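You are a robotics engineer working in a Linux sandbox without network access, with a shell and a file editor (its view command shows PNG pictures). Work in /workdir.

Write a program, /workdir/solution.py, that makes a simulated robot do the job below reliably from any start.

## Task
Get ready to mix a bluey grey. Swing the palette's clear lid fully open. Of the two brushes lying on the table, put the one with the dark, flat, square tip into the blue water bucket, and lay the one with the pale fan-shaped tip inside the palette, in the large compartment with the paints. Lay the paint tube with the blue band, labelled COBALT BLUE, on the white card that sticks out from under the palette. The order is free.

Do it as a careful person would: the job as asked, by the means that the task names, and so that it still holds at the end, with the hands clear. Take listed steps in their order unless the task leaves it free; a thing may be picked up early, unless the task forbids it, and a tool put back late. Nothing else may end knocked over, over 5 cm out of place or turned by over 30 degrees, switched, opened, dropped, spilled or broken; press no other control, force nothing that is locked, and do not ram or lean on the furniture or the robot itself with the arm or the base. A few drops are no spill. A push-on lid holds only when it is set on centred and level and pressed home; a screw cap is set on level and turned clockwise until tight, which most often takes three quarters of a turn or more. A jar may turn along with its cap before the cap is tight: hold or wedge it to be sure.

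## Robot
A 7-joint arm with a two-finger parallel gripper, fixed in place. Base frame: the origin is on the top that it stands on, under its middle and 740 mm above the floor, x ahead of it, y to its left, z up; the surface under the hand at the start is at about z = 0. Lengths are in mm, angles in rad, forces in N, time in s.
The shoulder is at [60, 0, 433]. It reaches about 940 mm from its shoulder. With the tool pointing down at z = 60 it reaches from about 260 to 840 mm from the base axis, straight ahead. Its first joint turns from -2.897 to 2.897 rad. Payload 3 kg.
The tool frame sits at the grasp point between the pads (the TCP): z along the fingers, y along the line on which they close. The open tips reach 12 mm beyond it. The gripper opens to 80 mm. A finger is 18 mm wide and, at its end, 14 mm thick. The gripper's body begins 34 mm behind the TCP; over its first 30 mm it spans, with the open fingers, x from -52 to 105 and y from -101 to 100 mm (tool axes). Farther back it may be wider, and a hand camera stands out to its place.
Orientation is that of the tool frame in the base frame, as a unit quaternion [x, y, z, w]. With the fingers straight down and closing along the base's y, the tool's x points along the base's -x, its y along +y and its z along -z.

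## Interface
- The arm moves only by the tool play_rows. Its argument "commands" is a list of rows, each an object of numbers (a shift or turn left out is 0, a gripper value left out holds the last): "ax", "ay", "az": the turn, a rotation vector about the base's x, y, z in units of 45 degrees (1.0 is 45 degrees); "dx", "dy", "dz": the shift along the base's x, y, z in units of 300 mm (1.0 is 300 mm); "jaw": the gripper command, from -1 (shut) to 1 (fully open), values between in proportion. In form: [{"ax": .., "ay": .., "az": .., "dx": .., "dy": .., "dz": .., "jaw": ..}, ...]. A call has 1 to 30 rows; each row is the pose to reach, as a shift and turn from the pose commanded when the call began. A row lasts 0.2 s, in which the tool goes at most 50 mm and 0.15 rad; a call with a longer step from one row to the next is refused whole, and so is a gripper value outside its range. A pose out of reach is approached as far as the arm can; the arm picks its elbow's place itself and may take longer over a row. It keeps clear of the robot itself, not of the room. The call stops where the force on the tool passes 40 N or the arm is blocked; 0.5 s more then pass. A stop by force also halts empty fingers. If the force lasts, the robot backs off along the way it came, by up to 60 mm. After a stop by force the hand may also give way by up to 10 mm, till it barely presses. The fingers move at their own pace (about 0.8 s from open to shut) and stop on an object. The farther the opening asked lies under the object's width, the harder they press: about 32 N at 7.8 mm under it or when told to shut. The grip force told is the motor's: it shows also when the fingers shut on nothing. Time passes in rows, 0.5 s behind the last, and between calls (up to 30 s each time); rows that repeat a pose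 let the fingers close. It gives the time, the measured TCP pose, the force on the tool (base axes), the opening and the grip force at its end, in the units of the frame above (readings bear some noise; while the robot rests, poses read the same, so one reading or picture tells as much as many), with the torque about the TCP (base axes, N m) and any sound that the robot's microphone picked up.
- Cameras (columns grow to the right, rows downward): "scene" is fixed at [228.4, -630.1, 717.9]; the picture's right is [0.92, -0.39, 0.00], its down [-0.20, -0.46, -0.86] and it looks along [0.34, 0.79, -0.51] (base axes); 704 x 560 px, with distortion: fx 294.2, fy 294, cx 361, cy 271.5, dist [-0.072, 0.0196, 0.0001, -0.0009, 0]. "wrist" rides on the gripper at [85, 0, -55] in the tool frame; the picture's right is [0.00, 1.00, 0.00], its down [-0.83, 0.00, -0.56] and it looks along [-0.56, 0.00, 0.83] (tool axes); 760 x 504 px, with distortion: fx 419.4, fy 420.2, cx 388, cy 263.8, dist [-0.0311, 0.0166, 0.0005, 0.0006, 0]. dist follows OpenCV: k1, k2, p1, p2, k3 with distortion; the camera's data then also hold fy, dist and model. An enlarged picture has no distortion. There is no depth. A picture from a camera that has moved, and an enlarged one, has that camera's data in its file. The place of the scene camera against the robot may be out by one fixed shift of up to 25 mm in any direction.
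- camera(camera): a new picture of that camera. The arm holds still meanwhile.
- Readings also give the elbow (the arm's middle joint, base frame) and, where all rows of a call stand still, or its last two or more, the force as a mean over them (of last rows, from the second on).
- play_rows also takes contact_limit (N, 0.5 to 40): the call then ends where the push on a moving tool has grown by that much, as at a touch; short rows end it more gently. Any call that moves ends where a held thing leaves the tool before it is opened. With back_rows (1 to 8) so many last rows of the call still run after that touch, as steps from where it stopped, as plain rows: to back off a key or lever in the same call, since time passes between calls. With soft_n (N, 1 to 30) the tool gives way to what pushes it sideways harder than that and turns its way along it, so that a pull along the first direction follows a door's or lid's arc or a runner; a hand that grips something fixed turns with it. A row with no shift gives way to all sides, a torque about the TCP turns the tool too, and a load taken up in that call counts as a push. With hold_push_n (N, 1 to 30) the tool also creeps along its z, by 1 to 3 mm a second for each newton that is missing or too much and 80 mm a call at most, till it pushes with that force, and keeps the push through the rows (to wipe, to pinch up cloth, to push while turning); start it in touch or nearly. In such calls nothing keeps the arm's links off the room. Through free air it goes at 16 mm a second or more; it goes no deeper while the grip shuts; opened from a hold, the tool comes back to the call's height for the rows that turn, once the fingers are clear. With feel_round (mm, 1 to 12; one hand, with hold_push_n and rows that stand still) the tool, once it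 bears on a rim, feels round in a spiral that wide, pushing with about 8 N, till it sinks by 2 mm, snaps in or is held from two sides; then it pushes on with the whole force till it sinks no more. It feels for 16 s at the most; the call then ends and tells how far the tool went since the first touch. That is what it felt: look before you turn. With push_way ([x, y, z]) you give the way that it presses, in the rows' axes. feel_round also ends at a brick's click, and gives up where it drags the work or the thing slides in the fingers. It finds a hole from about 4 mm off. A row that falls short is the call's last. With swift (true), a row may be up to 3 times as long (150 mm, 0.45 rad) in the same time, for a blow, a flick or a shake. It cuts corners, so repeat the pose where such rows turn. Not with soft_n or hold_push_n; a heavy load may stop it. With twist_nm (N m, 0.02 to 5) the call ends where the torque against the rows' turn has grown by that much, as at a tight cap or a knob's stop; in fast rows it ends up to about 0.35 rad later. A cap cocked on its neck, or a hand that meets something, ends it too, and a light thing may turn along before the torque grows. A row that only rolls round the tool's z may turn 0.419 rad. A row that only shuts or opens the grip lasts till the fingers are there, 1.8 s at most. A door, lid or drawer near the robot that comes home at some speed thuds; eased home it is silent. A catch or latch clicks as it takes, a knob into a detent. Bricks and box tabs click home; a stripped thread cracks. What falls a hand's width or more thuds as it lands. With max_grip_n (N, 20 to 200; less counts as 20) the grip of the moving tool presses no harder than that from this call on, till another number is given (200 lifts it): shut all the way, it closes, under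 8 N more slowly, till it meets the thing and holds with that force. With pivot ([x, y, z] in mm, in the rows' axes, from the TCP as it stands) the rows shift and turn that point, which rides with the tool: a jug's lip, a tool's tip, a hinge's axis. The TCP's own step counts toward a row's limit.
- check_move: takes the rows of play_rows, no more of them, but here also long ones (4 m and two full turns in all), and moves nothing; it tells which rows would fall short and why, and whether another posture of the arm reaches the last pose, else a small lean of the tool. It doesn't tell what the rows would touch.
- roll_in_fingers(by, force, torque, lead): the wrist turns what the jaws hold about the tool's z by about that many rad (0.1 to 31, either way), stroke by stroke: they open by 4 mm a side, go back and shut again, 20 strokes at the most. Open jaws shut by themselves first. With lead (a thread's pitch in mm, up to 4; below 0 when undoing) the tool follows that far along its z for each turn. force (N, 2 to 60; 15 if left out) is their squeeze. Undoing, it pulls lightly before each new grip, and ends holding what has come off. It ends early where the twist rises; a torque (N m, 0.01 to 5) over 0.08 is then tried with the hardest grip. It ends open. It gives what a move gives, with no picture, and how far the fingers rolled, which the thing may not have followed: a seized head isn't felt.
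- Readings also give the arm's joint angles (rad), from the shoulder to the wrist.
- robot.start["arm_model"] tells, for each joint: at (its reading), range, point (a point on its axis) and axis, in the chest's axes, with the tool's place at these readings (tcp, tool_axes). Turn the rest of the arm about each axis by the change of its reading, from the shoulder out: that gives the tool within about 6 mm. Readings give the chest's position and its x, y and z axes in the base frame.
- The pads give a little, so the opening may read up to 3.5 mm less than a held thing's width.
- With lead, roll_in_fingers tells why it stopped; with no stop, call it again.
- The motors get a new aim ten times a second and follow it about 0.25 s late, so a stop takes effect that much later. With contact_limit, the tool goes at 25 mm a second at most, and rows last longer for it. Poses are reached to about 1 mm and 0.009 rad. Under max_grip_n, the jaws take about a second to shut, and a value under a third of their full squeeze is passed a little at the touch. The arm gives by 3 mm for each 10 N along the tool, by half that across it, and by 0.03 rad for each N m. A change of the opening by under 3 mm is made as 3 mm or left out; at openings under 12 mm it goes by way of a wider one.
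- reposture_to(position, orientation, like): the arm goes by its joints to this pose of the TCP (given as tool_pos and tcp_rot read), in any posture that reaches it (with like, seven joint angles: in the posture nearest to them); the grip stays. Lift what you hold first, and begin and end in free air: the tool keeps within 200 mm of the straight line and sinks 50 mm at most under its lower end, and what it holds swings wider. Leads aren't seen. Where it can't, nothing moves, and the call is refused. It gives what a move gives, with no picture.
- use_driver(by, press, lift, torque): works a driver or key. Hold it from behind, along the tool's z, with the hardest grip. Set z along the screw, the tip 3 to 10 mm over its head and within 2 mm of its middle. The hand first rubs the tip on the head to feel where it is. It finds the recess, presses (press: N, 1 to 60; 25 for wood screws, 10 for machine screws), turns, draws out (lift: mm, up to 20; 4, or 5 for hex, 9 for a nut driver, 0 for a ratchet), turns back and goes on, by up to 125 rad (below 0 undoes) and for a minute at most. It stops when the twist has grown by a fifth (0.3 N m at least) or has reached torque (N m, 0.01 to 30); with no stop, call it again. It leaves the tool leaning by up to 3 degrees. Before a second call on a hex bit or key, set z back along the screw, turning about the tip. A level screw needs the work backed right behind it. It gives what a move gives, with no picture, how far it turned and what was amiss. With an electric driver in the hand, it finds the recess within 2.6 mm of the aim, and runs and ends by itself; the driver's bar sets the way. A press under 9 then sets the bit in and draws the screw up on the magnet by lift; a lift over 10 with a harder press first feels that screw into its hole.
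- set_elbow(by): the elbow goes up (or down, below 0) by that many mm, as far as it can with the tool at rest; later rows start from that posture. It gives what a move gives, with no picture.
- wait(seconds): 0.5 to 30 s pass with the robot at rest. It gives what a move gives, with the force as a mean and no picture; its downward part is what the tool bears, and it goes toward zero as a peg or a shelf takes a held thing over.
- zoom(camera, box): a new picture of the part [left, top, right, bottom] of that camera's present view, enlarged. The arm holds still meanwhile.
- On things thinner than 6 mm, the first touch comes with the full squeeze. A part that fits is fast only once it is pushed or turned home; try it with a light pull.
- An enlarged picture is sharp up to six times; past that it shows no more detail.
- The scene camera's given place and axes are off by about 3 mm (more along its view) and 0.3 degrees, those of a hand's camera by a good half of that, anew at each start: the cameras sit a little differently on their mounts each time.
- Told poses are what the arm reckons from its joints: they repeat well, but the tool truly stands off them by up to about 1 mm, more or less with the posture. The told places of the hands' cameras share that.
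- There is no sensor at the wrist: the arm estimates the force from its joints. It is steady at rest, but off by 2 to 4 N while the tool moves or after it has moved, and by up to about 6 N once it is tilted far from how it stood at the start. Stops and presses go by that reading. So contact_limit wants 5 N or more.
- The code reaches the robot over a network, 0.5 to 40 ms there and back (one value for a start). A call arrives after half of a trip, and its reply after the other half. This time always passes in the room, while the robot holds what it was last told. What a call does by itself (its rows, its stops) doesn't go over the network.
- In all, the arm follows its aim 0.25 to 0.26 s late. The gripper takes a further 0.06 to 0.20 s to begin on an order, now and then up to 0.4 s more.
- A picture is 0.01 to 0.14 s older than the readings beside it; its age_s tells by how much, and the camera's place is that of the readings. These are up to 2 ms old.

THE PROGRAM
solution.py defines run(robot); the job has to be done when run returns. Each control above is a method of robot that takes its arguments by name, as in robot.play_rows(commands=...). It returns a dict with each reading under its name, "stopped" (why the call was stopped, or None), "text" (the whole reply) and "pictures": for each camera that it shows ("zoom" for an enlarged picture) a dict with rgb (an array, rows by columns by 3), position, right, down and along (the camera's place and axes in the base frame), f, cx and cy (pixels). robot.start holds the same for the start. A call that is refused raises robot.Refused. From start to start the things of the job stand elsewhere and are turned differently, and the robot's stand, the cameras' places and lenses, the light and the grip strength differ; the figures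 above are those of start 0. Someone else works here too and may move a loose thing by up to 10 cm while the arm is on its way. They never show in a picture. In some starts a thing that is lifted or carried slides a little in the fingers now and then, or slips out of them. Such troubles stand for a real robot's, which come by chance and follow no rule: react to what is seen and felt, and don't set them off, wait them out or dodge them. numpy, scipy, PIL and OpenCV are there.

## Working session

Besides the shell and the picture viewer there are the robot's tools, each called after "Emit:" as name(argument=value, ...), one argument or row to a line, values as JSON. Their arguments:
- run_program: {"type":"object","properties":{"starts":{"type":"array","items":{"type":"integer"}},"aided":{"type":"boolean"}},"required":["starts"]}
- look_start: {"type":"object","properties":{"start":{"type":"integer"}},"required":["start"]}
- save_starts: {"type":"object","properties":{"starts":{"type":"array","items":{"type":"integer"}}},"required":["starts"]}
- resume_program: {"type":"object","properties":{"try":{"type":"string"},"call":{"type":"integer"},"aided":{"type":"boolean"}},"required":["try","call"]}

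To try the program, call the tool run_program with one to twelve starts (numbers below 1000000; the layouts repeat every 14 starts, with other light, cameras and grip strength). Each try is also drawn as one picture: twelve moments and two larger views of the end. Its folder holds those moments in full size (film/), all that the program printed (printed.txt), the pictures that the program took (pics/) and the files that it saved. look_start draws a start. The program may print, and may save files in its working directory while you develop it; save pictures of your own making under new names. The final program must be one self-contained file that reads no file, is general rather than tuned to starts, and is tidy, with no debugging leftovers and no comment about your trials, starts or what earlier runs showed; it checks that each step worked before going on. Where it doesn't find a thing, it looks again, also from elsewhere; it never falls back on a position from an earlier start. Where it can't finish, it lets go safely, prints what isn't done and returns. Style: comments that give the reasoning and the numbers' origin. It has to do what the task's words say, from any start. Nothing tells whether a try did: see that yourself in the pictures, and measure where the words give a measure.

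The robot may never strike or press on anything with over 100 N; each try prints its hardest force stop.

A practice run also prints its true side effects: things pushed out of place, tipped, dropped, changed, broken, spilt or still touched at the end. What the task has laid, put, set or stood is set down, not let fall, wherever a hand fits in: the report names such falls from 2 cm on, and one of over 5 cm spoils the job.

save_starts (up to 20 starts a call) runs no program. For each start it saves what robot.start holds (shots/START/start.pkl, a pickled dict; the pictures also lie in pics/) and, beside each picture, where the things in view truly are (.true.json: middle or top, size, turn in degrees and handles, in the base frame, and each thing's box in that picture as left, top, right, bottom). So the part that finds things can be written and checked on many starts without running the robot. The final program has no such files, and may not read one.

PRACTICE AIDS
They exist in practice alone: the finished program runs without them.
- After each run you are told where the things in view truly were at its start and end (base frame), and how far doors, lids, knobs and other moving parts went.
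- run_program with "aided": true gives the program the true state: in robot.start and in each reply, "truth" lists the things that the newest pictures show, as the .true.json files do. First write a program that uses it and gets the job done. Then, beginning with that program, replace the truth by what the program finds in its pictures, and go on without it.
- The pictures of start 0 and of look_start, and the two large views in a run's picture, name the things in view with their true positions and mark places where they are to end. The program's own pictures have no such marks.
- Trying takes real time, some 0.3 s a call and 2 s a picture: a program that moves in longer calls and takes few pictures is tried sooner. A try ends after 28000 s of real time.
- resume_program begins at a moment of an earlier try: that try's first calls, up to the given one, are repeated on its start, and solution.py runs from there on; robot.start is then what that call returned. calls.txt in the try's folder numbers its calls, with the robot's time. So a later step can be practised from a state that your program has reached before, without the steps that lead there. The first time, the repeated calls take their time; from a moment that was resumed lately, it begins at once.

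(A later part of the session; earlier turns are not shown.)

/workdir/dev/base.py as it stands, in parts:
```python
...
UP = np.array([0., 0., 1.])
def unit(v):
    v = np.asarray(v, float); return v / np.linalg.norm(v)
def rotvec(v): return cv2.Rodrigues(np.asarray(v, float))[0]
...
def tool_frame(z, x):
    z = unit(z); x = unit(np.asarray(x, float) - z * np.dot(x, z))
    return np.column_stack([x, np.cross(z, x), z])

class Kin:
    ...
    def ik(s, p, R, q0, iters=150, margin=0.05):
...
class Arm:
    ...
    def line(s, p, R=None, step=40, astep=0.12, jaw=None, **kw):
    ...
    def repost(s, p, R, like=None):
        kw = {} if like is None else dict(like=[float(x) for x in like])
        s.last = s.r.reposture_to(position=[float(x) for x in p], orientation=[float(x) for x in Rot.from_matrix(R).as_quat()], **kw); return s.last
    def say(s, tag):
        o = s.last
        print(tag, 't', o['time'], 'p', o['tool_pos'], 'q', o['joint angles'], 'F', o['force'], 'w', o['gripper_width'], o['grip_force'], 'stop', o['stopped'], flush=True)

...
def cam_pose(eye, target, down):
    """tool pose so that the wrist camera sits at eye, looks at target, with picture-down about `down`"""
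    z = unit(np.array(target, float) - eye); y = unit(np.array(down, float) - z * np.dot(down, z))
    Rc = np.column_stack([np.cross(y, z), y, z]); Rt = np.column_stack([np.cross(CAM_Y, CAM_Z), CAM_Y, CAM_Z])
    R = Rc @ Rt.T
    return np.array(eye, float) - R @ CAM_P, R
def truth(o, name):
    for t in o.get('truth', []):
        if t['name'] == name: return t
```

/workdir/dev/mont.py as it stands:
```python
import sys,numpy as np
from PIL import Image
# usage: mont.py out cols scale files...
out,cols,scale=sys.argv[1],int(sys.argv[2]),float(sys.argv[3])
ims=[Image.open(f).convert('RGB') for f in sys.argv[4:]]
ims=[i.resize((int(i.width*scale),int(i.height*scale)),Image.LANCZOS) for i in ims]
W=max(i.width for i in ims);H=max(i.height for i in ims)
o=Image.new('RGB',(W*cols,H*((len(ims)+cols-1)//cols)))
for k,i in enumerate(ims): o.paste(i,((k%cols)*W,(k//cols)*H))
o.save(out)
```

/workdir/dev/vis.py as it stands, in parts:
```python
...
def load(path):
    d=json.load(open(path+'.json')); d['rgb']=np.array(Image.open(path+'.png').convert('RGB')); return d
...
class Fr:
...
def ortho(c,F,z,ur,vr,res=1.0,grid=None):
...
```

View /workdir/tmp/m.png

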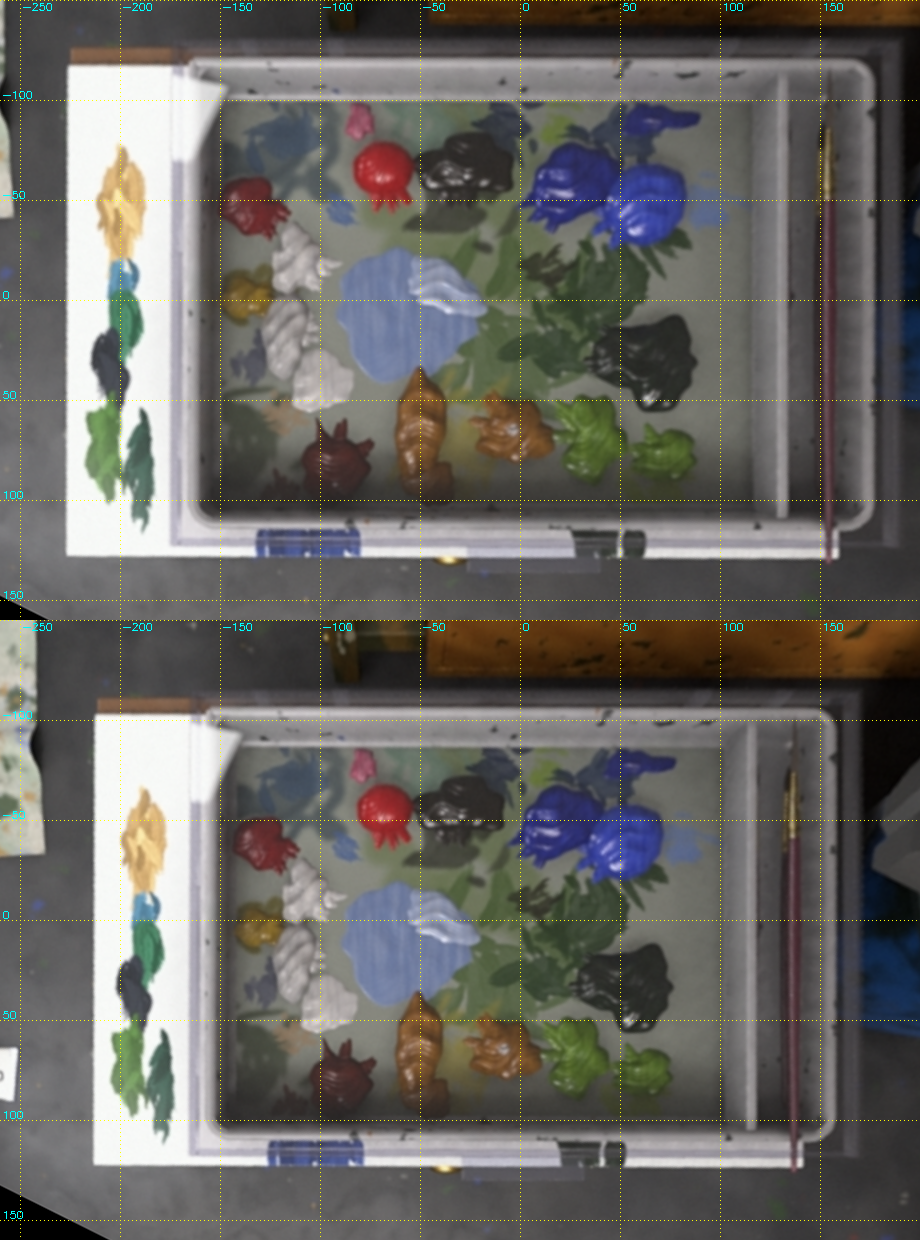

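```bash
cd /workdir; cat > dev/x2.py <<'E'
def run(robot):
    a = Arm(robot)
    c = np.array([624., -41, 0]); yaw = np.radians(-130.3); u = np.array([np.cos(yaw), np.sin(yaw), 0]); v = np.cross(UP, u)
    P = lambda U, V, Z: c + U * u + V * v + Z * UP
    def lid(): 
        t = truth(a.last, 'palette lid'); return t and t['now']
    t = np.radians(15)
    R = tool_frame(-u * np.cos(t) - UP * np.sin(t), UP)
    a.line(P(260, -40, 450), R, jaw=-1); a.say('up')
    a.line(P(170, 0, 182), R); a.say('front')
    robot.camera(camera='wrist')
    a.line(P(125, 0, 180), R, step=10, contact_limit=8); a.say('under')
    robot.camera(camera='wrist')
    H = P(-113, 0, 166)
    def arc(th, r=238, n=14):
        th = np.radians(th); return H + r * (np.cos(th) * u + np.sin(th) * UP) + n * (-np.sin(th) * u + np.cos(th) * UP)
    for th in (1, 2, 3, 5, 10, 15, 20, 25):
        a.line(arc(th), R, step=10); a.say(f'th {th} lid {lid()}')
    robot.camera(camera='wrist'); robot.zoom(camera='scene', box=[230, 150, 480, 340])
    a.line(arc(20), R, step=10); a.say(f'back lid {lid()}')
    a.last = robot.wait(seconds=2); a.say(f'wait lid {lid()}')
    robot.camera(camera='wrist')
E
cat dev/base.py dev/x2.py > solution.py
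```

```text
(no output)
```

Emit:
run_program(
  starts=[1],
  aided=true,
)

```text
start 1: the program ran to its end; ended at 20 s after 18 calls; force stops 0; side effects: palette lid is still touched; picture: runs/005_start1/film.png
truly, at the start (base frame, mm): palette lid middle [622.0, -43.0, 197.0], turned to 0.3 degrees (shut 0.0, open 109.0); flat brush middle [519.0, -379.0, 5.0], turned 119.0 degrees; water bucket middle [878.0, -218.0, 93.0], turned -139.0 degrees; fan stippler brush middle [155.0, -175.0, 4.0], turned -116.0 degrees; palette top [624.0, -41.0, 158.0], turned -130.0 degrees; paint tube middle [265.0, 159.0, 8.0], turned -135.0 degrees; test board middle [595.0, -22.0, 151.0], turned -130.0 degrees; easel frame middle [900.0, 61.0, 537.0], turned to 0.0 degrees (shut 0.0, open 7.0); palette middle [624.0, -41.0, 169.0], turned -130.0 degrees; canvas middle [892.0, 38.0, 638.0], turned -130.0 degrees; rigger brush middle [720.0, -137.0, 187.0], turned 50.0 degrees; upper paint drawer middle [583.0, -39.0, 95.0], slid to 0.0 (shut 0.0, open 155.0)
truly, at the end (base frame, mm): palette lid middle [634.0, -29.0, 236.0], turned to 20.7 degrees (shut 0.0, open 109.0); flat brush middle [519.0, -379.0, 5.0], turned 119.0 degrees; water bucket middle [878.0, -218.0, 93.0], turned -139.0 degrees; fan stippler brush middle [155.0, -175.0, 4.0], turned -116.0 degrees; paint tube middle [265.0, 159.0, 8.0], turned -135.0 degrees; test board middle [595.0, -22.0, 151.0], turned -130.0 degrees; palette middle [624.0, -41.0, 169.0], turned -130.0 degrees; rigger brush middle [719.0, -138.0, 174.0], turned 50.0 degrees; upper paint drawer middle [583.0, -39.0, 95.0], slid to 0.0 (shut 0.0, open 155.0); round brush middle [719.0, -123.0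, 161.0], turned 50.0 degrees; detail brush middle [732.0, -138.0, 161.0], turned 50.0 degrees; paint chest middle [605.0, -14.0, 74.0], turned -130.0 degrees; lower paint drawer middle [583.0, -39.0, 29.0], slid to 0.0 (shut 0.0, open 155.0); bucket handle middle [932.0, -281.0, 110.0], turned to -36.0 degrees (shut -36.0, open 100.0)
truly, parts that move: palette lid turns from 0 (shut) to 109 (open) degrees: 0.3 at the start, 0.3 to 25.6 on the way, 20.7 at the end; easel frame turns from 0 (shut) to 7 (open) degrees: 0 at the start, 0 to 0 on the way, 0 at the end; upper paint drawer slides from 0 (shut) to 155 (open) mm: 0 at the start, 0 to 0 on the way, 0 at the end; lower paint drawer slides from 0 (shut) to 155 (open) mm: 0 at the start, 0 to 0 on the way, 0 at the end; bucket handle turns from -36 (shut) to 100 (open) degrees: -36 at the start, -36 to -36 on the way, -36 at the end
up t 4.8 p [424.6, -213.8, 450.0] q [-0.38, -0.201, -0.6, 2.473, 1.115, 1.518, 0.826] F [0.1, -2.2, -1.6] w 0.0 31.0 stop None
front t 7.0 p [514.5, -169.9, 181.5] q [-0.337, 0.599, -0.401, 2.281, 1.585, 1.522, 0.304] F [-0.3, 0.3, -0.1] w 0.0 30.7 stop None
under t 9.2 p [543.4, -136.5, 181.0] q [-0.286, 0.59, -0.347, 2.281, 1.663, 1.463, 0.321] F [-0.9, -1.3, -1.3] w 0.0 30.8 stop None
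th 1 lid 0.7 t 10.0 p [543.4, -136.7, 183.7] q [-0.29, 0.586, -0.347, 2.283, 1.66, 1.47, 0.33] F [-1.0, -2.2, -2.7] w 0.0 30.9 stop None
th 2 lid 3.2 t 10.7 p [543.5, -135.0, 188.3] q [-0.286, 0.569, -0.349, 2.293, 1.662, 1.463, 0.326] F [-1.1, -0.9, -0.5] w 0.0 31.0 stop None
th 3 lid 2.9 t 11.4 p [544.3, -135.7, 192.5] q [-0.284, 0.559, -0.351, 2.297, 1.656, 1.461, 0.333] F [-2.1, -1.1, 0.2] w 0.0 31.3 stop None
th 5 lid 4.7 t 12.1 p [543.6, -135.7, 200.2] q [-0.278, 0.531, -0.356, 2.309, 1.648, 1.447, 0.353] F [-2.1, -1.3, -1.1] w 0.0 31.1 stop None
th 10 lid 10.2 t 13.2 p [547.5, -131.5, 221.5] q [-0.269, 0.475, -0.356, 2.33, 1.641, 1.436, 0.382] F [-1.8, -0.8, -1.6] w 0.0 30.4 stop None
th 15 lid 15.2 t 14.3 p [550.5, -127.1, 240.8] q [-0.257, 0.421, -0.36, 2.344, 1.623, 1.421, 0.419] F [-1.0, -2.5, -0.8] w 0.0 30.9 stop None
th 20 lid 20.8 t 15.4 p [555.7, -121.7, 261.6] q [-0.241, 0.36, -0.356, 2.365, 1.627, 1.393, 0.457] F [-0.9, -2.6, -0.5] w 0.0 30.7 stop None
th 25 lid 25.6 t 16.4 p [561.0, -114.6, 278.2] q [-0.225, 0.314, -0.351, 2.375, 1.627, 1.368, 0.49] F [-2.3, -2.0, -0.5] w 0.0 30.9 stop None
back lid 20.7 t 17.3 p [556.1, -122.3, 261.1] q [-0.244, 0.361, -0.354, 2.363, 1.625, 1.395, 0.456] F [-1.5, -2.3, -0.7] w 0.0 31.2 stop None
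wait lid 20.7 t 19.8 p [556.0, -122.2, 261.1] q [-0.244, 0.361, -0.354, 2.363, 1.627, 1.393, 0.456] F [-1.5, -2.3, -0.7] w 0.0 31.0 stop None
```

```bash
cd /workdir; ls runs/005_start1/pics/*.png runs/005_start1/film; python3 dev/mont.py tmp/m.png 2 0.9 $(ls runs/005_start1/pics/*.png | tail -5 | head -4)
```

```text
runs/005_start1/pics/000_scene.png
runs/005_start1/pics/000_wrist.png
runs/005_start1/pics/004_wrist.png
runs/005_start1/pics/006_wrist.png
runs/005_start1/pics/016_wrist.png
runs/005_start1/pics/017_zoom.png
runs/005_start1/pics/021_wrist.png

runs/005_start1/film:
00_0s.png
01_0s.png
02_7s.png
03_7s.png
04_7s.png
05_12s.png
06_12s.png
07_17s.png
08_17s.png
09_17s.png
10_20s.png
11_20s.png
```

View /workdir/tmp/m.png

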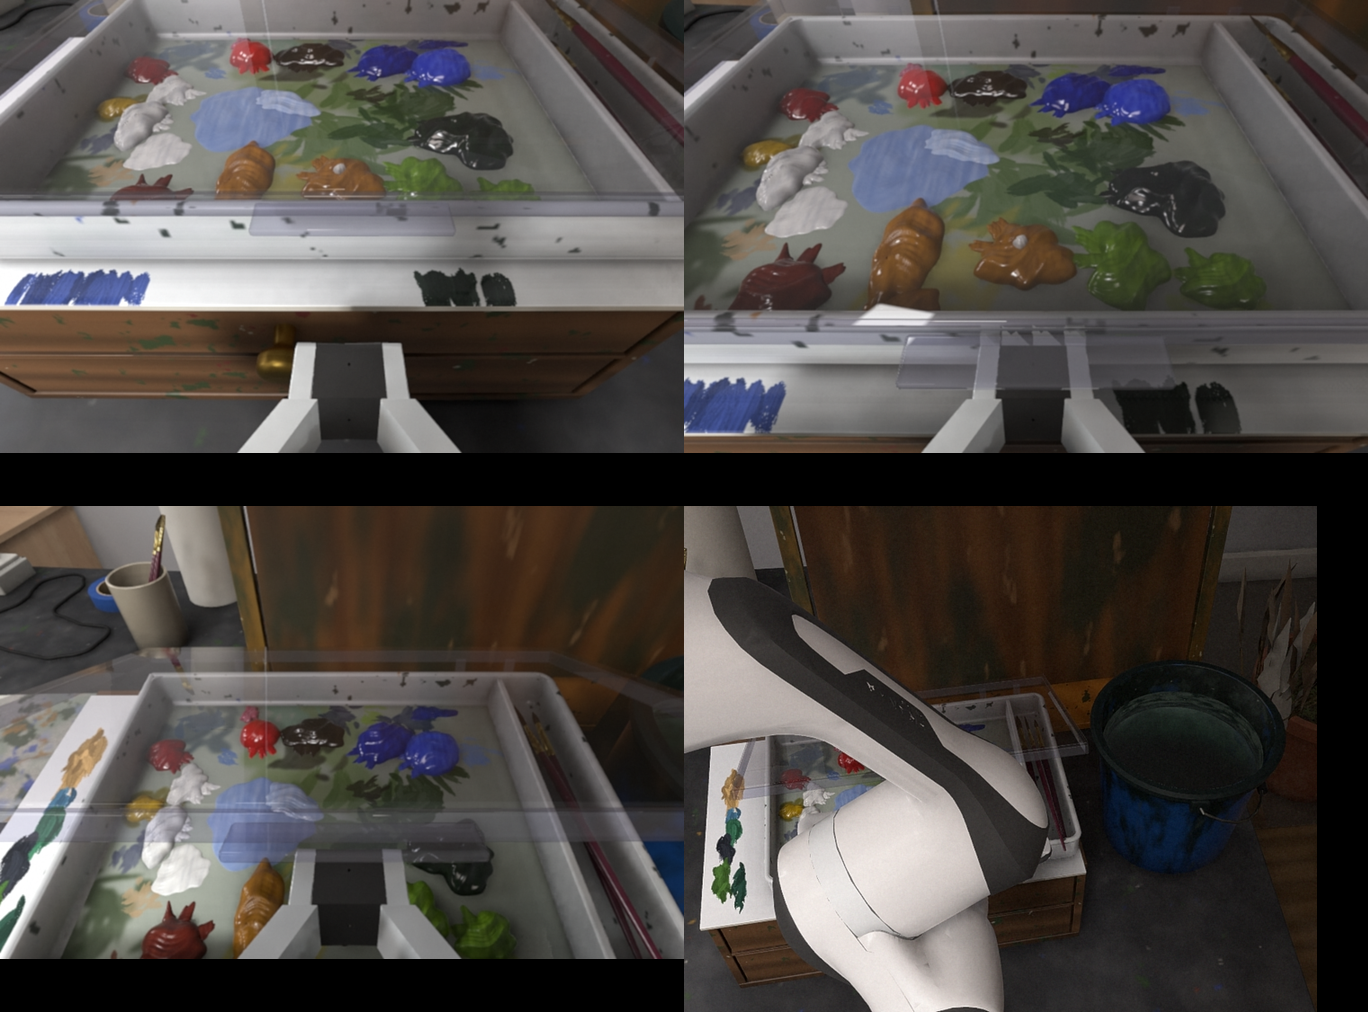

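```bash
cd /workdir; cat > dev/x3.py <<'E'
def run(robot):
    a = Arm(robot)
    c = np.array([624., -41, 0]); yaw = np.radians(-130.3); u = np.array([np.cos(yaw), np.sin(yaw), 0]); v = np.cross(UP, u)
    P = lambda U, V, Z: c + U * u + V * v + Z * UP
    def lid(): 
        t = truth(a.last, 'palette lid'); return t and t['now']
    t = np.radians(15)
    R = tool_frame(-u * np.cos(t) - UP * np.sin(t), UP)
    H = P(-113, 0, 166)
    def arc(th, r=238, n=14):
        th = np.radians(th); return H + r * (np.cos(th) * u + np.sin(th) * UP) + n * (-np.sin(th) * u + np.cos(th) * UP)
    for th, r in ((25, 232), (32, 222), (40, 212), (50, 205), (60, 205), (65, 205), (70, 205), (75, 205), (80, 205), (85, 205), (90, 205)):
        a.line(arc(th, r), R, step=10); a.say(f'th {th} lid {lid()}'); print([l for l in a.last['text'].split('\n') if 'sound' in l or 'thud' in l])
        a.last = robot.wait(seconds=0.5); print('   lid', lid(), [l for l in a.last['text'].split('\n') if 'sound' in l or 'thud' in l])
    a.last = robot.wait(seconds=2); a.say(f'wait lid {lid()}')
    robot.camera(camera='wrist')
    p, R = cam_pose(P(200, -200, 480), P(-120, 0, 300), -UP); a.line(p, R); a.say('look'); robot.camera(camera='wrist')
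    p, R = cam_pose(P(50, -380, 450), P(-170, 0, 330), -UP); a.line(p, R); a.say('look'); robot.camera(camera='wrist')
    robot.zoom(camera='scene', box=[200, 100, 500, 340])
E
cat dev/base.py dev/x3.py > solution.py; tail -4 runs/005_start1/calls.txt
```

```text
15 16.4 s zoom
16 17.3 s play_rows
17 19.8 s wait
18 19.8 s camera
```

Emit:
resume_program(
  try="runs/005_start1",
  call=18,
  aided=true,
)

```text
start 1: the program ran to its end; ended at 51 s after 29 calls; force stops 0; side effects: none; picture: runs/006_start1/film.png
truly, at the start (base frame, mm): palette lid middle [622.0, -43.0, 197.0], turned to 0.3 degrees (shut 0.0, open 109.0); flat brush middle [519.0, -379.0, 5.0], turned 119.0 degrees; water bucket middle [878.0, -218.0, 93.0], turned -139.0 degrees; fan stippler brush middle [155.0, -175.0, 4.0], turned -116.0 degrees; palette top [624.0, -41.0, 158.0], turned -130.0 degrees; paint tube middle [265.0, 159.0, 8.0], turned -135.0 degrees; test board middle [595.0, -22.0, 151.0], turned -130.0 degrees; easel frame middle [900.0, 61.0, 537.0], turned to 0.0 degrees (shut 0.0, open 7.0); palette middle [624.0, -41.0, 169.0], turned -130.0 degrees; canvas middle [892.0, 38.0, 638.0], turned -130.0 degrees; rigger brush middle [720.0, -137.0, 187.0], turned 50.0 degrees; upper paint drawer middle [583.0, -39.0, 95.0], slid to 0.0 (shut 0.0, open 155.0)
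truly, at the end (base frame, mm): palette lid middle [740.0, 96.0, 265.0], turned to 109.0 degrees (shut 0.0, open 109.0); flat brush middle [519.0, -379.0, 5.0], turned 119.0 degrees; water bucket middle [878.0, -218.0, 93.0], turned -139.0 degrees; fan stippler brush middle [155.0, -175.0, 4.0], turned -116.0 degrees; palette top [624.0, -41.0, 158.0], turned -130.0 degrees; test board middle [595.0, -22.0, 151.0], turned -130.0 degrees; palette middle [624.0, -41.0, 169.0], turned -130.0 degrees; upper paint drawer middle [583.0, -39.0, 95.0], slid to 0.0 (shut 0.0, open 155.0); paint chest middle [605.0, -14.0, 74.0], turned -130.0 degrees; rigger brush middle [719.0, -138.0, 174.0], turned 50.0 degrees; round brush middle [719.0, -123.0, 161.0], turned 50.0 degrees; lower paint drawer middle [583.0, -39.0, 29.0], slid to 0.0 (shut 0.0, open 155.0); detail brush middle [732.0, -138.0, 161.0], turned 50.0 degrees
truly, parts that move: palette lid turns from 0 (shut) to 109 (open) degrees: 0.3 at the start, 0.3 to 109 on the way, 109 at the end; easel frame turns from 0 (shut) to 7 (open) degrees: 0 at the start, 0 to 0 on the way, 0 at the end; upper paint drawer slides from 0 (shut) to 155 (open) mm: 0 at the start, 0 to 0 on the way, 0 at the end; lower paint drawer slides from 0 (shut) to 155 (open) mm: 0 at the start, 0 to 0 on the way, 0 at the end; bucket handle turns from -36 (shut) to 100 (open) degrees: -36 at the start, -36 to -36 on the way, -36 at the end
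th 25 lid 25.7 t 21.0 p [564.9, -109.8, 276.9] q [-0.222, 0.321, -0.342, 2.368, 1.63, 1.367, 0.492] F [-1.9, -1.6, -0.5] w 0.0 30.8 stop None
[]
   lid 25.7 []
th 32 lid 32.1 t 23.3 p [580.3, -92.7, 295.5] q [-0.19, 0.274, -0.318, 2.372, 1.662, 1.316, 0.536] F [-1.4, -2.3, -1.9] w 0.0 31.2 stop None
[]
   lid 32.1 []
th 40 lid 39.1 t 25.6 p [597.7, -71.9, 313.1] q [-0.152, 0.236, -0.29, 2.361, 1.689, 1.258, 0.583] F [-2.3, -0.3, -0.6] w 0.0 31.4 stop None
[]
   lid 39.1 []
th 50 lid 49.5 t 27.9 p [619.2, -47.1, 332.3] q [-0.113, 0.213, -0.257, 2.337, 1.733, 1.208, 0.618] F [-1.2, -1.7, -2.0] w 0.0 30.8 stop None
[]
   lid 49.3 []
th 60 lid 59.7 t 30.3 p [638.4, -23.2, 350.7] q [-0.079, 0.197, -0.225, 2.302, 1.754, 1.161, 0.674] F [-0.4, -0.1, -1.2] w 0.0 31.0 stop None
[]
   lid 59.7 []
th 65 lid 64.7 t 32.3 p [649.8, -10.7, 357.2] q [-0.058, 0.195, -0.208, 2.283, 1.782, 1.122, 0.681] F [-1.6, -1.2, -0.9] w 0.0 30.9 stop None
[]
   lid 64.7 []
th 70 lid 69.5 t 34.2 p [660.0, 1.2, 363.7] q [-0.042, 0.199, -0.192, 2.26, 1.796, 1.1, 0.709] F [-1.0, -1.9, 0.7] w 0.0 31.3 stop None
[]
   lid 69.5 []
th 75 lid 74.6 t 36.1 p [671.2, 14.9, 367.6] q [-0.024, 0.211, -0.175, 2.232, 1.817, 1.073, 0.721] F [-2.5, -1.9, 1.2] w 0.0 31.3 stop None
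[]
   lid 74.6 []
th 80 lid 79.8 t 38.0 p [683.3, 29.1, 370.2] q [-0.007, 0.23, -0.159, 2.196, 1.829, 1.052, 0.726] F [-3.2, -1.4, 0.3] w 0.0 31.1 stop None
[]
   lid 79.8 []
th 85 lid 91.2 t 39.9 p [695.1, 42.4, 371.0] q [0.01, 0.25, -0.143, 2.162, 1.85, 1.018, 0.744] F [-2.7, -0.7, -0.2] w 0.0 31.5 stop None
[]
   lid 109.0 []
th 90 lid 109.0 t 41.9 p [705.9, 56.0, 370.6] q [0.026, 0.274, -0.127, 2.129, 1.869, 0.995, 0.749] F [-0.9, -1.0, 0.5] w 0.0 31.0 stop None
[]
   lid 109.0 []
wait lid 109.0 t 45.4 p [705.8, 55.6, 370.8] q [0.026, 0.274, -0.129, 2.129, 1.869, 0.995, 0.749] F [-1.0, -1.0, 0.4] w 0.0 31.0 stop None
look t 49.8 p [414.0, -41.2, 403.6] q [-2.59, 1.395, 1.73, 3.033, 2.138, 0.323, -0.396] F [-0.6, -1.5, -2.1] w 0.0 30.5 stop None
look t 50.5 p [414.1, -41.2, 403.6] q [-2.59, 1.395, 1.731, 3.032, 2.138, 0.319, -0.393] F [-0.6, -1.1, -2.0] w 0.0 30.9 stop None
```

```bash
cd /workdir; ls runs/006_start1/pics/*.png; python3 dev/mont.py tmp/m.png 2 0.9 $(ls runs/006_start1/pics/*.png | tail -4)
```

```text
runs/006_start1/pics/022_wrist.png
runs/006_start1/pics/051_wrist.png
runs/006_start1/pics/053_wrist.png
runs/006_start1/pics/056_wrist.png
runs/006_start1/pics/057_zoom.png
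```

View /workdir/tmp/m.png

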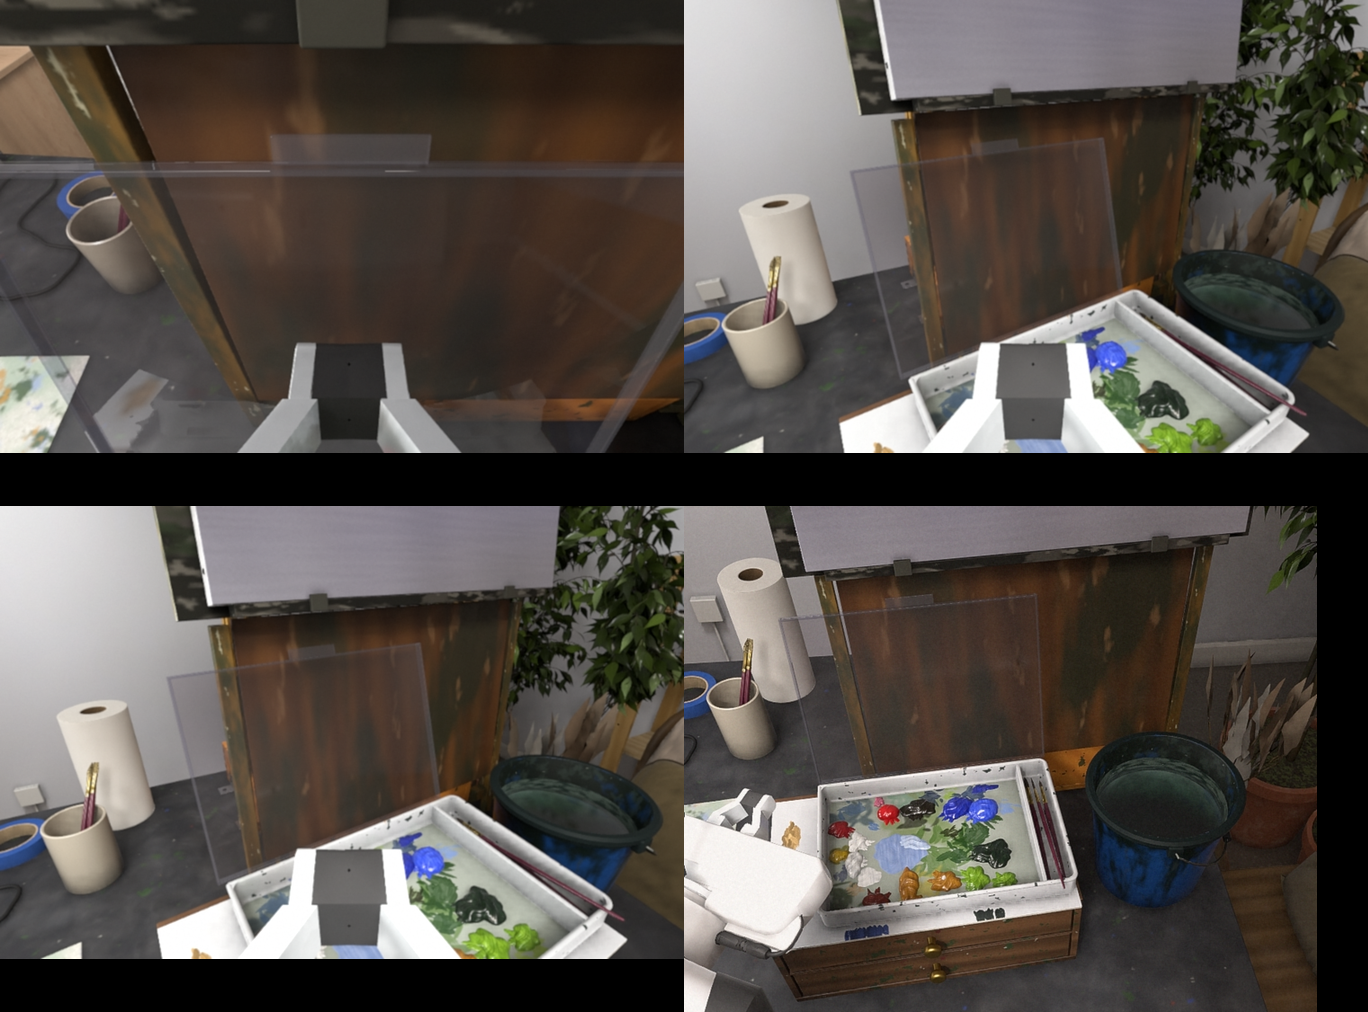

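```bash
cd /workdir; cat > dev/x4.py <<'E'
def run(robot):
    a = Arm(robot)
    sc = robot.start['pictures']['scene']
    def go(p, R, tag, seed=None):
        q = a.kin.ik(np.array(p, float), R, a.q if seed is None else seed)
        t = time.time()
        try: a.repost(p, R, q)
        except robot.Refused as e: print('refused', e)
        a.say(tag); print('   want', None if q is None else np.round(q, 3), 'real', round(time.time() - t, 2))
    # hand in profile before the scene camera
    p = sc['position'] + 420 * sc['along'] + np.array([60, 0, -100])
    h = unit(sc['right'] * [1, 1, 0])
    R = tool_frame(-UP, -h)
    go(p, R, 'profile'); print(a.last['text']); robot.zoom(camera='scene', box=[250, 120, 560, 400])
    R2 = rotvec(UP * np.pi / 2) @ R
    go(p, R2, 'face'); robot.zoom(camera='scene', box=[250, 120, 560, 400])
    go(p + [10, 0, 0], R2, 'small hop')
    go(p + [60, 0, 0], R2, 'hop 50')
    Rd = tool_frame(-UP, [-1, 0, 0])
    for nm, tgt in (('flat', [519, -379, 0]), ('fan', [155, -175, 0]), ('tube', [265, 159, 0])):
        tgt = np.array(tgt, float); out = unit(tgt - [60, 0, 0])
        p, R = cam_pose(tgt + [0, 0, 280] + 40 * out, tgt, out)
        go(p, R, nm, [np.arctan2(out[1], out[0]), 0, 0, 2, 0, 1.2, 0]); robot.camera(camera='wrist'); robot.zoom(camera='wrist', box=[200, 140, 570, 385])
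        go(p + [0, 0, 200], R, 'up')
    tgt = np.array([878, -218, 150.]); out = unit(tgt * [1, 1, 0] - [60, 0, 0])
    p, R = cam_pose(tgt + [0, 0, 330] - 200 * out, tgt, out); go(p, R, 'bucket', [-.3, 0.3, 0, 1.5, 0, 1.2, 0]); robot.camera(camera='wrist')
    p, R = cam_pose(np.array([560, -400, 330.]), tgt - [0, 0, 50], -UP); go(p, R, 'bucket2'); robot.camera(camera='wrist')
    o = robot.check_move(commands=[dict(dx=1.0), dict(dx=2.0)]); print(o)
    o = robot.check_move(commands=[dict(dz=0.1)]); print(o)
E
cat dev/base.py dev/x4.py > solution.py
```

```text
(no output)
```

Emit:
run_program(
  starts=[1],
)

```text
start 1: the program ran to its end; ended at 20 s after 24 calls; force stops 0; side effects: none; picture: runs/007_start1/film.png
truly, at the start (base frame, mm): palette lid middle [622.0, -43.0, 197.0], turned to 0.3 degrees (shut 0.0, open 109.0); flat brush middle [519.0, -379.0, 5.0], turned 119.0 degrees; water bucket middle [878.0, -218.0, 93.0], turned -139.0 degrees; fan stippler brush middle [155.0, -175.0, 4.0], turned -116.0 degrees; palette top [624.0, -41.0, 158.0], turned -130.0 degrees; paint tube middle [265.0, 159.0, 8.0], turned -135.0 degrees; test board middle [595.0, -22.0, 151.0], turned -130.0 degrees; easel frame middle [900.0, 61.0, 537.0], turned to 0.0 degrees (shut 0.0, open 7.0); palette middle [624.0, -41.0, 169.0], turned -130.0 degrees; canvas middle [892.0, 38.0, 638.0], turned -130.0 degrees; rigger brush middle [720.0, -137.0, 187.0], turned 50.0 degrees; upper paint drawer middle [583.0, -39.0, 95.0], slid to 0.0 (shut 0.0, open 155.0)
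truly, at the end (base frame, mm): palette lid middle [622.0, -43.0, 197.0], turned to 0.3 degrees (shut 0.0, open 109.0); flat brush middle [519.0, -379.0, 5.0], turned 119.0 degrees; water bucket middle [878.0, -218.0, 93.0], turned -139.0 degrees; fan stippler brush middle [155.0, -175.0, 4.0], turned -116.0 degrees; palette top [624.0, -41.0, 158.0], turned -130.0 degrees; paint tube middle [265.0, 159.0, 8.0], turned -135.0 degrees; test board middle [595.0, -22.0, 151.0], turned -130.0 degrees; rigger brush middle [720.0, -137.0, 187.0], turned 50.0 degrees; detail brush middle [732.0, -138.0, 161.0], turned 50.0 degrees; round brush middle [719.0, -123.0, 161.0], turned 50.0 degrees; palette middle [624.0, -41.0, 169.0], turned -130.0 degrees; bucket handle middle [932.0, -281.0, 110.0], turned to -36.0 degrees (shut -36.0, open 100.0); upper paint drawer middle [583.0, -39.0, 95.0], slid to 0.0 (shut 0.0, open 155.0); lower paint drawer middle [583.0, -39.0, 29.0], slid to 0.0 (shut 0.0, open 155.0); paint chest middle [605.0, -14.0, 74.0], turned -130.0 degrees
truly, parts that move: palette lid turns from 0 (shut) to 109 (open) degrees: 0.3 at the start, 0.3 to 0.3 on the way, 0.3 at the end; easel frame turns from 0 (shut) to 7 (open) degrees: 0 at the start, 0 to 0 on the way, 0 at the end; upper paint drawer slides from 0 (shut) to 155 (open) mm: 0 at the start, 0 to 0 on the way, 0 at the end; lower paint drawer slides from 0 (shut) to 155 (open) mm: 0 at the start, 0 to 0 on the way, 0 at the end; bucket handle turns from -36 (shut) to 100 (open) degrees: -36 at the start, -36 to -36 on the way, -36 at the end
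0 p [498.5, -326.5, 437.3] q [-0.291, -0.007, -0.349, 2.058, 0.0, 1.091, -1.333] F [-2.3, -1.3, 0.4] w 80.1 0.1 stop None
   want [-0.291 -0.008 -0.349  2.061 -0.003  1.088 -1.332] real 0.84
hop 50 t 6.0 p [548.5, -326.3, 436.8] q [-0.276, 0.122, -0.328, 1.906, 0.045, 1.124, -1.314] F [-2.3, -3.3, -0.2] w 80.1 0.1 stop None
   want [-0.272  0.12  -0.331  1.907  0.043  1.121 -1.314] real 0.94
refused it found no way there; nothing moved
flat t 6.0 p [548.5, -326.3, 436.8] q [-0.276, 0.122, -0.328, 1.906, 0.045, 1.124, -1.314] F [-2.3, -3.3, -0.2] w 80.1 0.1 stop None
   want None real 0.4
refused it found no way there; nothing moved
up t 6.0 p [548.5, -326.3, 436.8] q [-0.276, 0.122, -0.328, 1.906, 0.045, 1.124, -1.314] F [-2.3, -3.3, -0.2] w 80.1 0.1 stop None
   want None real 0.11
fan t 8.5 p [186.6, -232.9, 181.9] q [-1.051, 0.169, -0.023, 2.639, 0.009, 1.065, -0.003] F [-1.1, -2.3, 0.7] w 80.1 0.1 stop None
   want [-1.074  0.171 -0.     2.637 -0.     1.069 -0.   ] real 2.58
up t 10.1 p [186.5, -232.9, 382.2] q [-1.021, -0.316, -0.052, 2.527, -0.007, 1.658, 0.012] F [0.2, -2.6, 0.8] w 80.1 0.0 stop None
   want [-1.049 -0.31  -0.024  2.525 -0.004  1.662  0.006] real 1.62
tube t 13.5 p [317.0, 199.4, 181.7] q [0.639, 0.288, 0.019, 2.438, -0.003, 1.152, 0.002] F [-1.0, -0.1, -0.3] w 80.1 0.1 stop None
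   want [ 0.66   0.287 -0.     2.439 -0.     1.151 -0.   ] real 3.24
up t 15.1 p [316.9, 199.7, 382.6] q [0.62, -0.129, 0.038, 2.335, 0.005, 1.669, -0.007] F [-0.1, -1.3, 0.9] w 80.1 0.1 stop None
   want [ 6.380e-01 -1.280e-01  2.100e-02  2.337e+00  1.000e-03  1.668e+00
 -2.000e-03] real 1.59
bucket t 16.8 p [544.3, 146.6, 404.4] q [0.265, 0.188, 0.03, 1.848, -0.003, 1.571, 0.0] F [0.2, 0.1, -0.5] w 80.1 0.1 stop the arm was blocked; the commanded pose is now the measured one
   want [-0.272  0.656  0.018  1.129 -0.011  1.405  0.005] real 2.02
bucket2 t 20.0 p [610.1, -371.4, 246.2] q [-0.689, 0.808, -0.244, 1.799, 1.843, 1.646, 0.572] F [-1.4, -0.1, 0.3] w 80.1 0.0 stop None
   want [-0.662  0.812 -0.278  1.802  1.86   1.664  0.578] real 3.27
{'stopped': None, 'text': 'would fall short: row 1, 2 (row 1: the arm is stretched; short by 57.0 mm and 0.0 rad; no clear posture reaches the last pose from here)', 'would fall short': 'row 1, 2 (row 1: the arm is stretched; short by 57.0 mm and 0.0 rad; no clear posture reaches the last pose from here)', 'pictures': {}}
{'stopped': None, 'text': 'every row is in reach', 'every row is in reach': '', 'pictures': {}}
```

```bash
cd /workdir; head -30 runs/007_start1/printed.txt | cut -c1-220; cat runs/007_start1/calls.txt | tr '\n' ';'; ls runs/007_start1/pics/*.png; python3 dev/mont.py tmp/m.png 2 1 $(ls runs/007_start1/pics/*.png | tail -n +3 | head -2)
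```

```text
profile t 1.4 p [487.8, -326.8, 437.4] q [-0.318, -0.03, -0.333, 2.084, -0.009, 1.091, 0.234] F [-1.7, 0.8, -0.9] w 80.1 0.0 stop None
   want [-0.3   -0.033 -0.348  2.089 -0.013  1.084  0.234] real 1.46
time: 1.4
tool_pos: [487.8, -326.8, 437.4]
tcp_rot: [0.425, 0.905, 0.001, -0.002]
force: [-1.7, 0.8, -0.9]
torque: [-0.13, -0.1, -0.01]
gripper_width: 80.1
grip_force: 0.0
joint angles: [-0.318, -0.03, -0.333, 2.084, -0.009, 1.091, 0.234]
elbow: [117.0, -46.8, 750.9]
chest position: [-0.0, -0.1, 433.0]
chest axes: [[1.0, -0.0003, 0.0], [0.0003, 1.0, 0.0], [0.0, 0.0, 1.0]]
face t 4.2 p [488.1, -326.3, 437.3] q [-0.295, -0.033, -0.353, 2.089, -0.01, 1.086, -1.339] F [-1.4, -1.0, 1.7] w 80.1 0.1 stop None
   want [-0.295 -0.033 -0.353  2.089 -0.013  1.084 -1.336] real 2.92
small hop t 5.0 p [498.5, -326.5, 437.3] q [-0.291, -0.007, -0.349, 2.058, 0.0, 1.091, -1.333] F [-2.3, -1.3, 0.4] w 80.1 0.1 stop None
   want [-0.291 -0.008 -0.349  2.061 -0.003  1.088 -1.332] real 0.84
hop 50 t 6.0 p [548.5, -326.3, 436.8] q [-0.276, 0.122, -0.328, 1.906, 0.045, 1.124, -1.314] F [-2.3, -3.3, -0.2] w 80.1 0.1 stop None
   want [-0.272  0.12  -0.331  1.907  0.043  1.121 -1.314] real 0.94
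refused it found no way there; nothing moved
flat t 6.0 p [548.5, -326.3, 436.8] q [-0.276, 0.122, -0.328, 1.906, 0.045, 1.124, -1.314] F [-2.3, -3.3, -0.2] w 80.1 0.1 stop None
   want None real 0.4
refused it found no way there; nothing moved
up t 6.0 p [548.5, -326.3, 436.8] q [-0.276, 0.122, -0.328, 1.906, 0.045, 1.124, -1.314] F [-2.3, -3.3, -0.2] w 80.1 0.1 stop None
   want None real 0.11
fan t 8.5 p [186.6, -232.9, 181.9] q [-1.051, 0.169, -0.023, 2.639, 0.009, 1.065, -0.003] F [-1.1, -2.3, 0.7] w 80.1 0.1 stop None
   want [-1.074  0.171 -0.     2.637 -0.     1.069 -0.   ] real 2.58
up t 10.1 p [186.5, -232.9, 382.2] q [-1.021, -0.316, -0.052, 2.527, -0.007, 1.658, 0.012] F [0.2, -2.6, 0.8] w 80.1 0.0 stop None
   want [-1.049 -0.31  -0.024  2.525 -0.004  1.662  0.006] real 1.62
tube t 13.5 p [317.0, 199.4, 181.7] q [0.639, 0.288, 0.019, 2.438, -0.003, 1.152, 0.002] F [-1.0, -0.1, -0.3] w 80.1 0.1 stop None
1 1.4 s reposture_to;2 1.4 s zoom;3 4.2 s reposture_to;4 4.2 s zoom;5 5.0 s reposture_to;6 6.0 s reposture_to;7 6.0 s camera;8 6.0 s zoom;9 8.5 s reposture_to;10 8.6 s camera;11 8.6 s zoom;12 10.1 s reposture_to;13 13.5 s reposture_to;14 13.5 s camera;15 13.5 s zoom;16 15.1 s reposture_to;17 16.8 s reposture_to;18 16.8 s camera;19 20.0 s reposture_to;20 20.1 s camera;21 20.1 s check_move;22 20.1 s check_move;runs/007_start1/pics/000_scene.png
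runs/007_start1/pics/000_wrist.png
runs/007_start1/pics/002_zoom.png
runs/007_start1/pics/004_zoom.png
runs/007_start1/pics/009_wrist.png
runs/007_start1/pics/010_zoom.png
runs/007_start1/pics/013_wrist.png
runs/007_start1/pics/014_zoom.png
runs/007_start1/pics/018_wrist.png
runs/007_start1/pics/019_zoom.png
runs/007_start1/pics/022_wrist.png
runs/007_start1/pics/025_wrist.png
```

View /workdir/runs/007_start1/film.png

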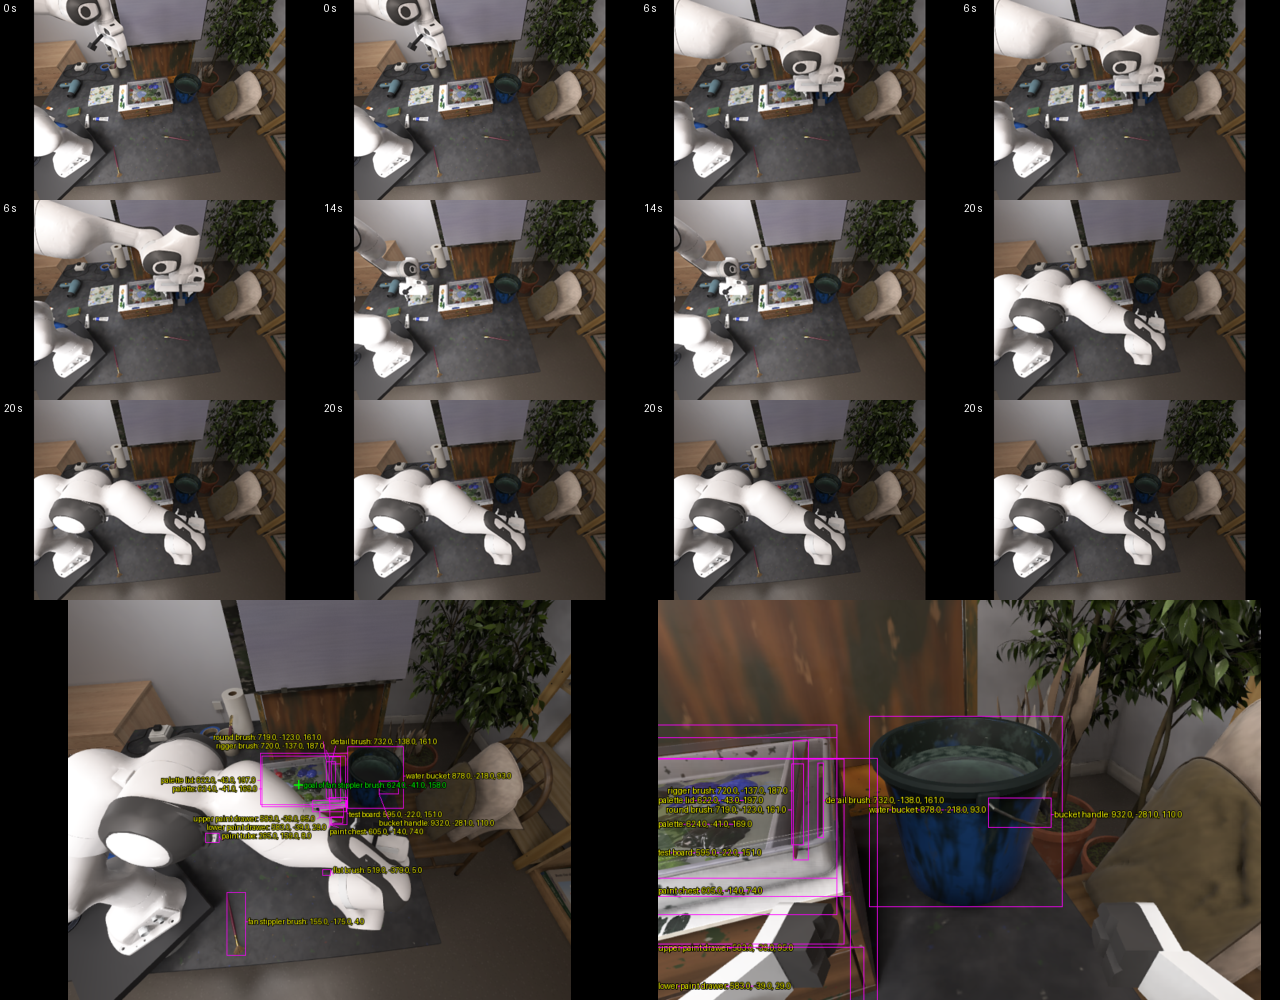

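View /workdir/tmp/m.png

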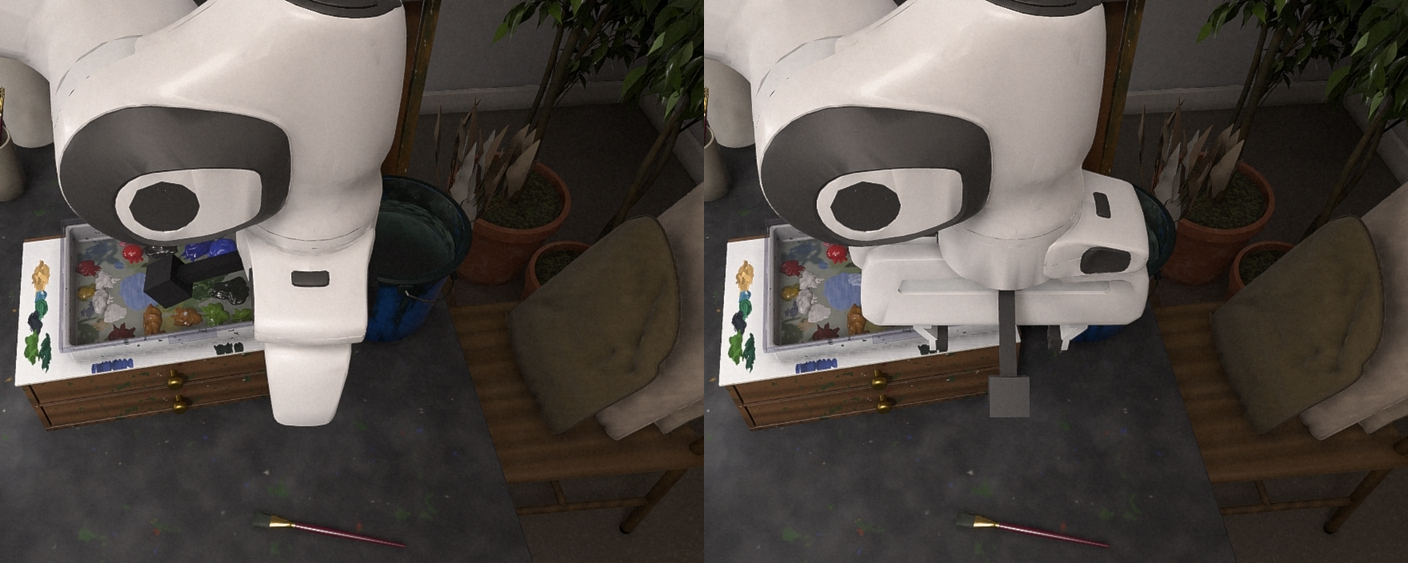

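```bash
cd /workdir; cat > tmp/a.py <<'E'
import sys; sys.path.insert(0,'dev')
from vis import *
d='runs/007_start1/pics/'
a=ortho(load(d+'014_zoom'),Fr(155,-175,-116-90),3,(-30,30),(-120,120),0.25,10)
b=ortho(load(d+'002_zoom'),Fr(519,-379,119-90),3,(-30,30),(-120,120),0.25,10)
c=ortho(load(d+'019_zoom'),Fr(265,159,-135),10,(-40,40),(-120,120),0.25,10)
Image.fromarray(np.vstack([a,b,c])).save('tmp/o1.png')
E
python3 tmp/a.py; python3 dev/mont.py tmp/m.png 2 0.8 runs/007_start1/pics/{013,018,025}_wrist.png
```

```text
(no output)
```

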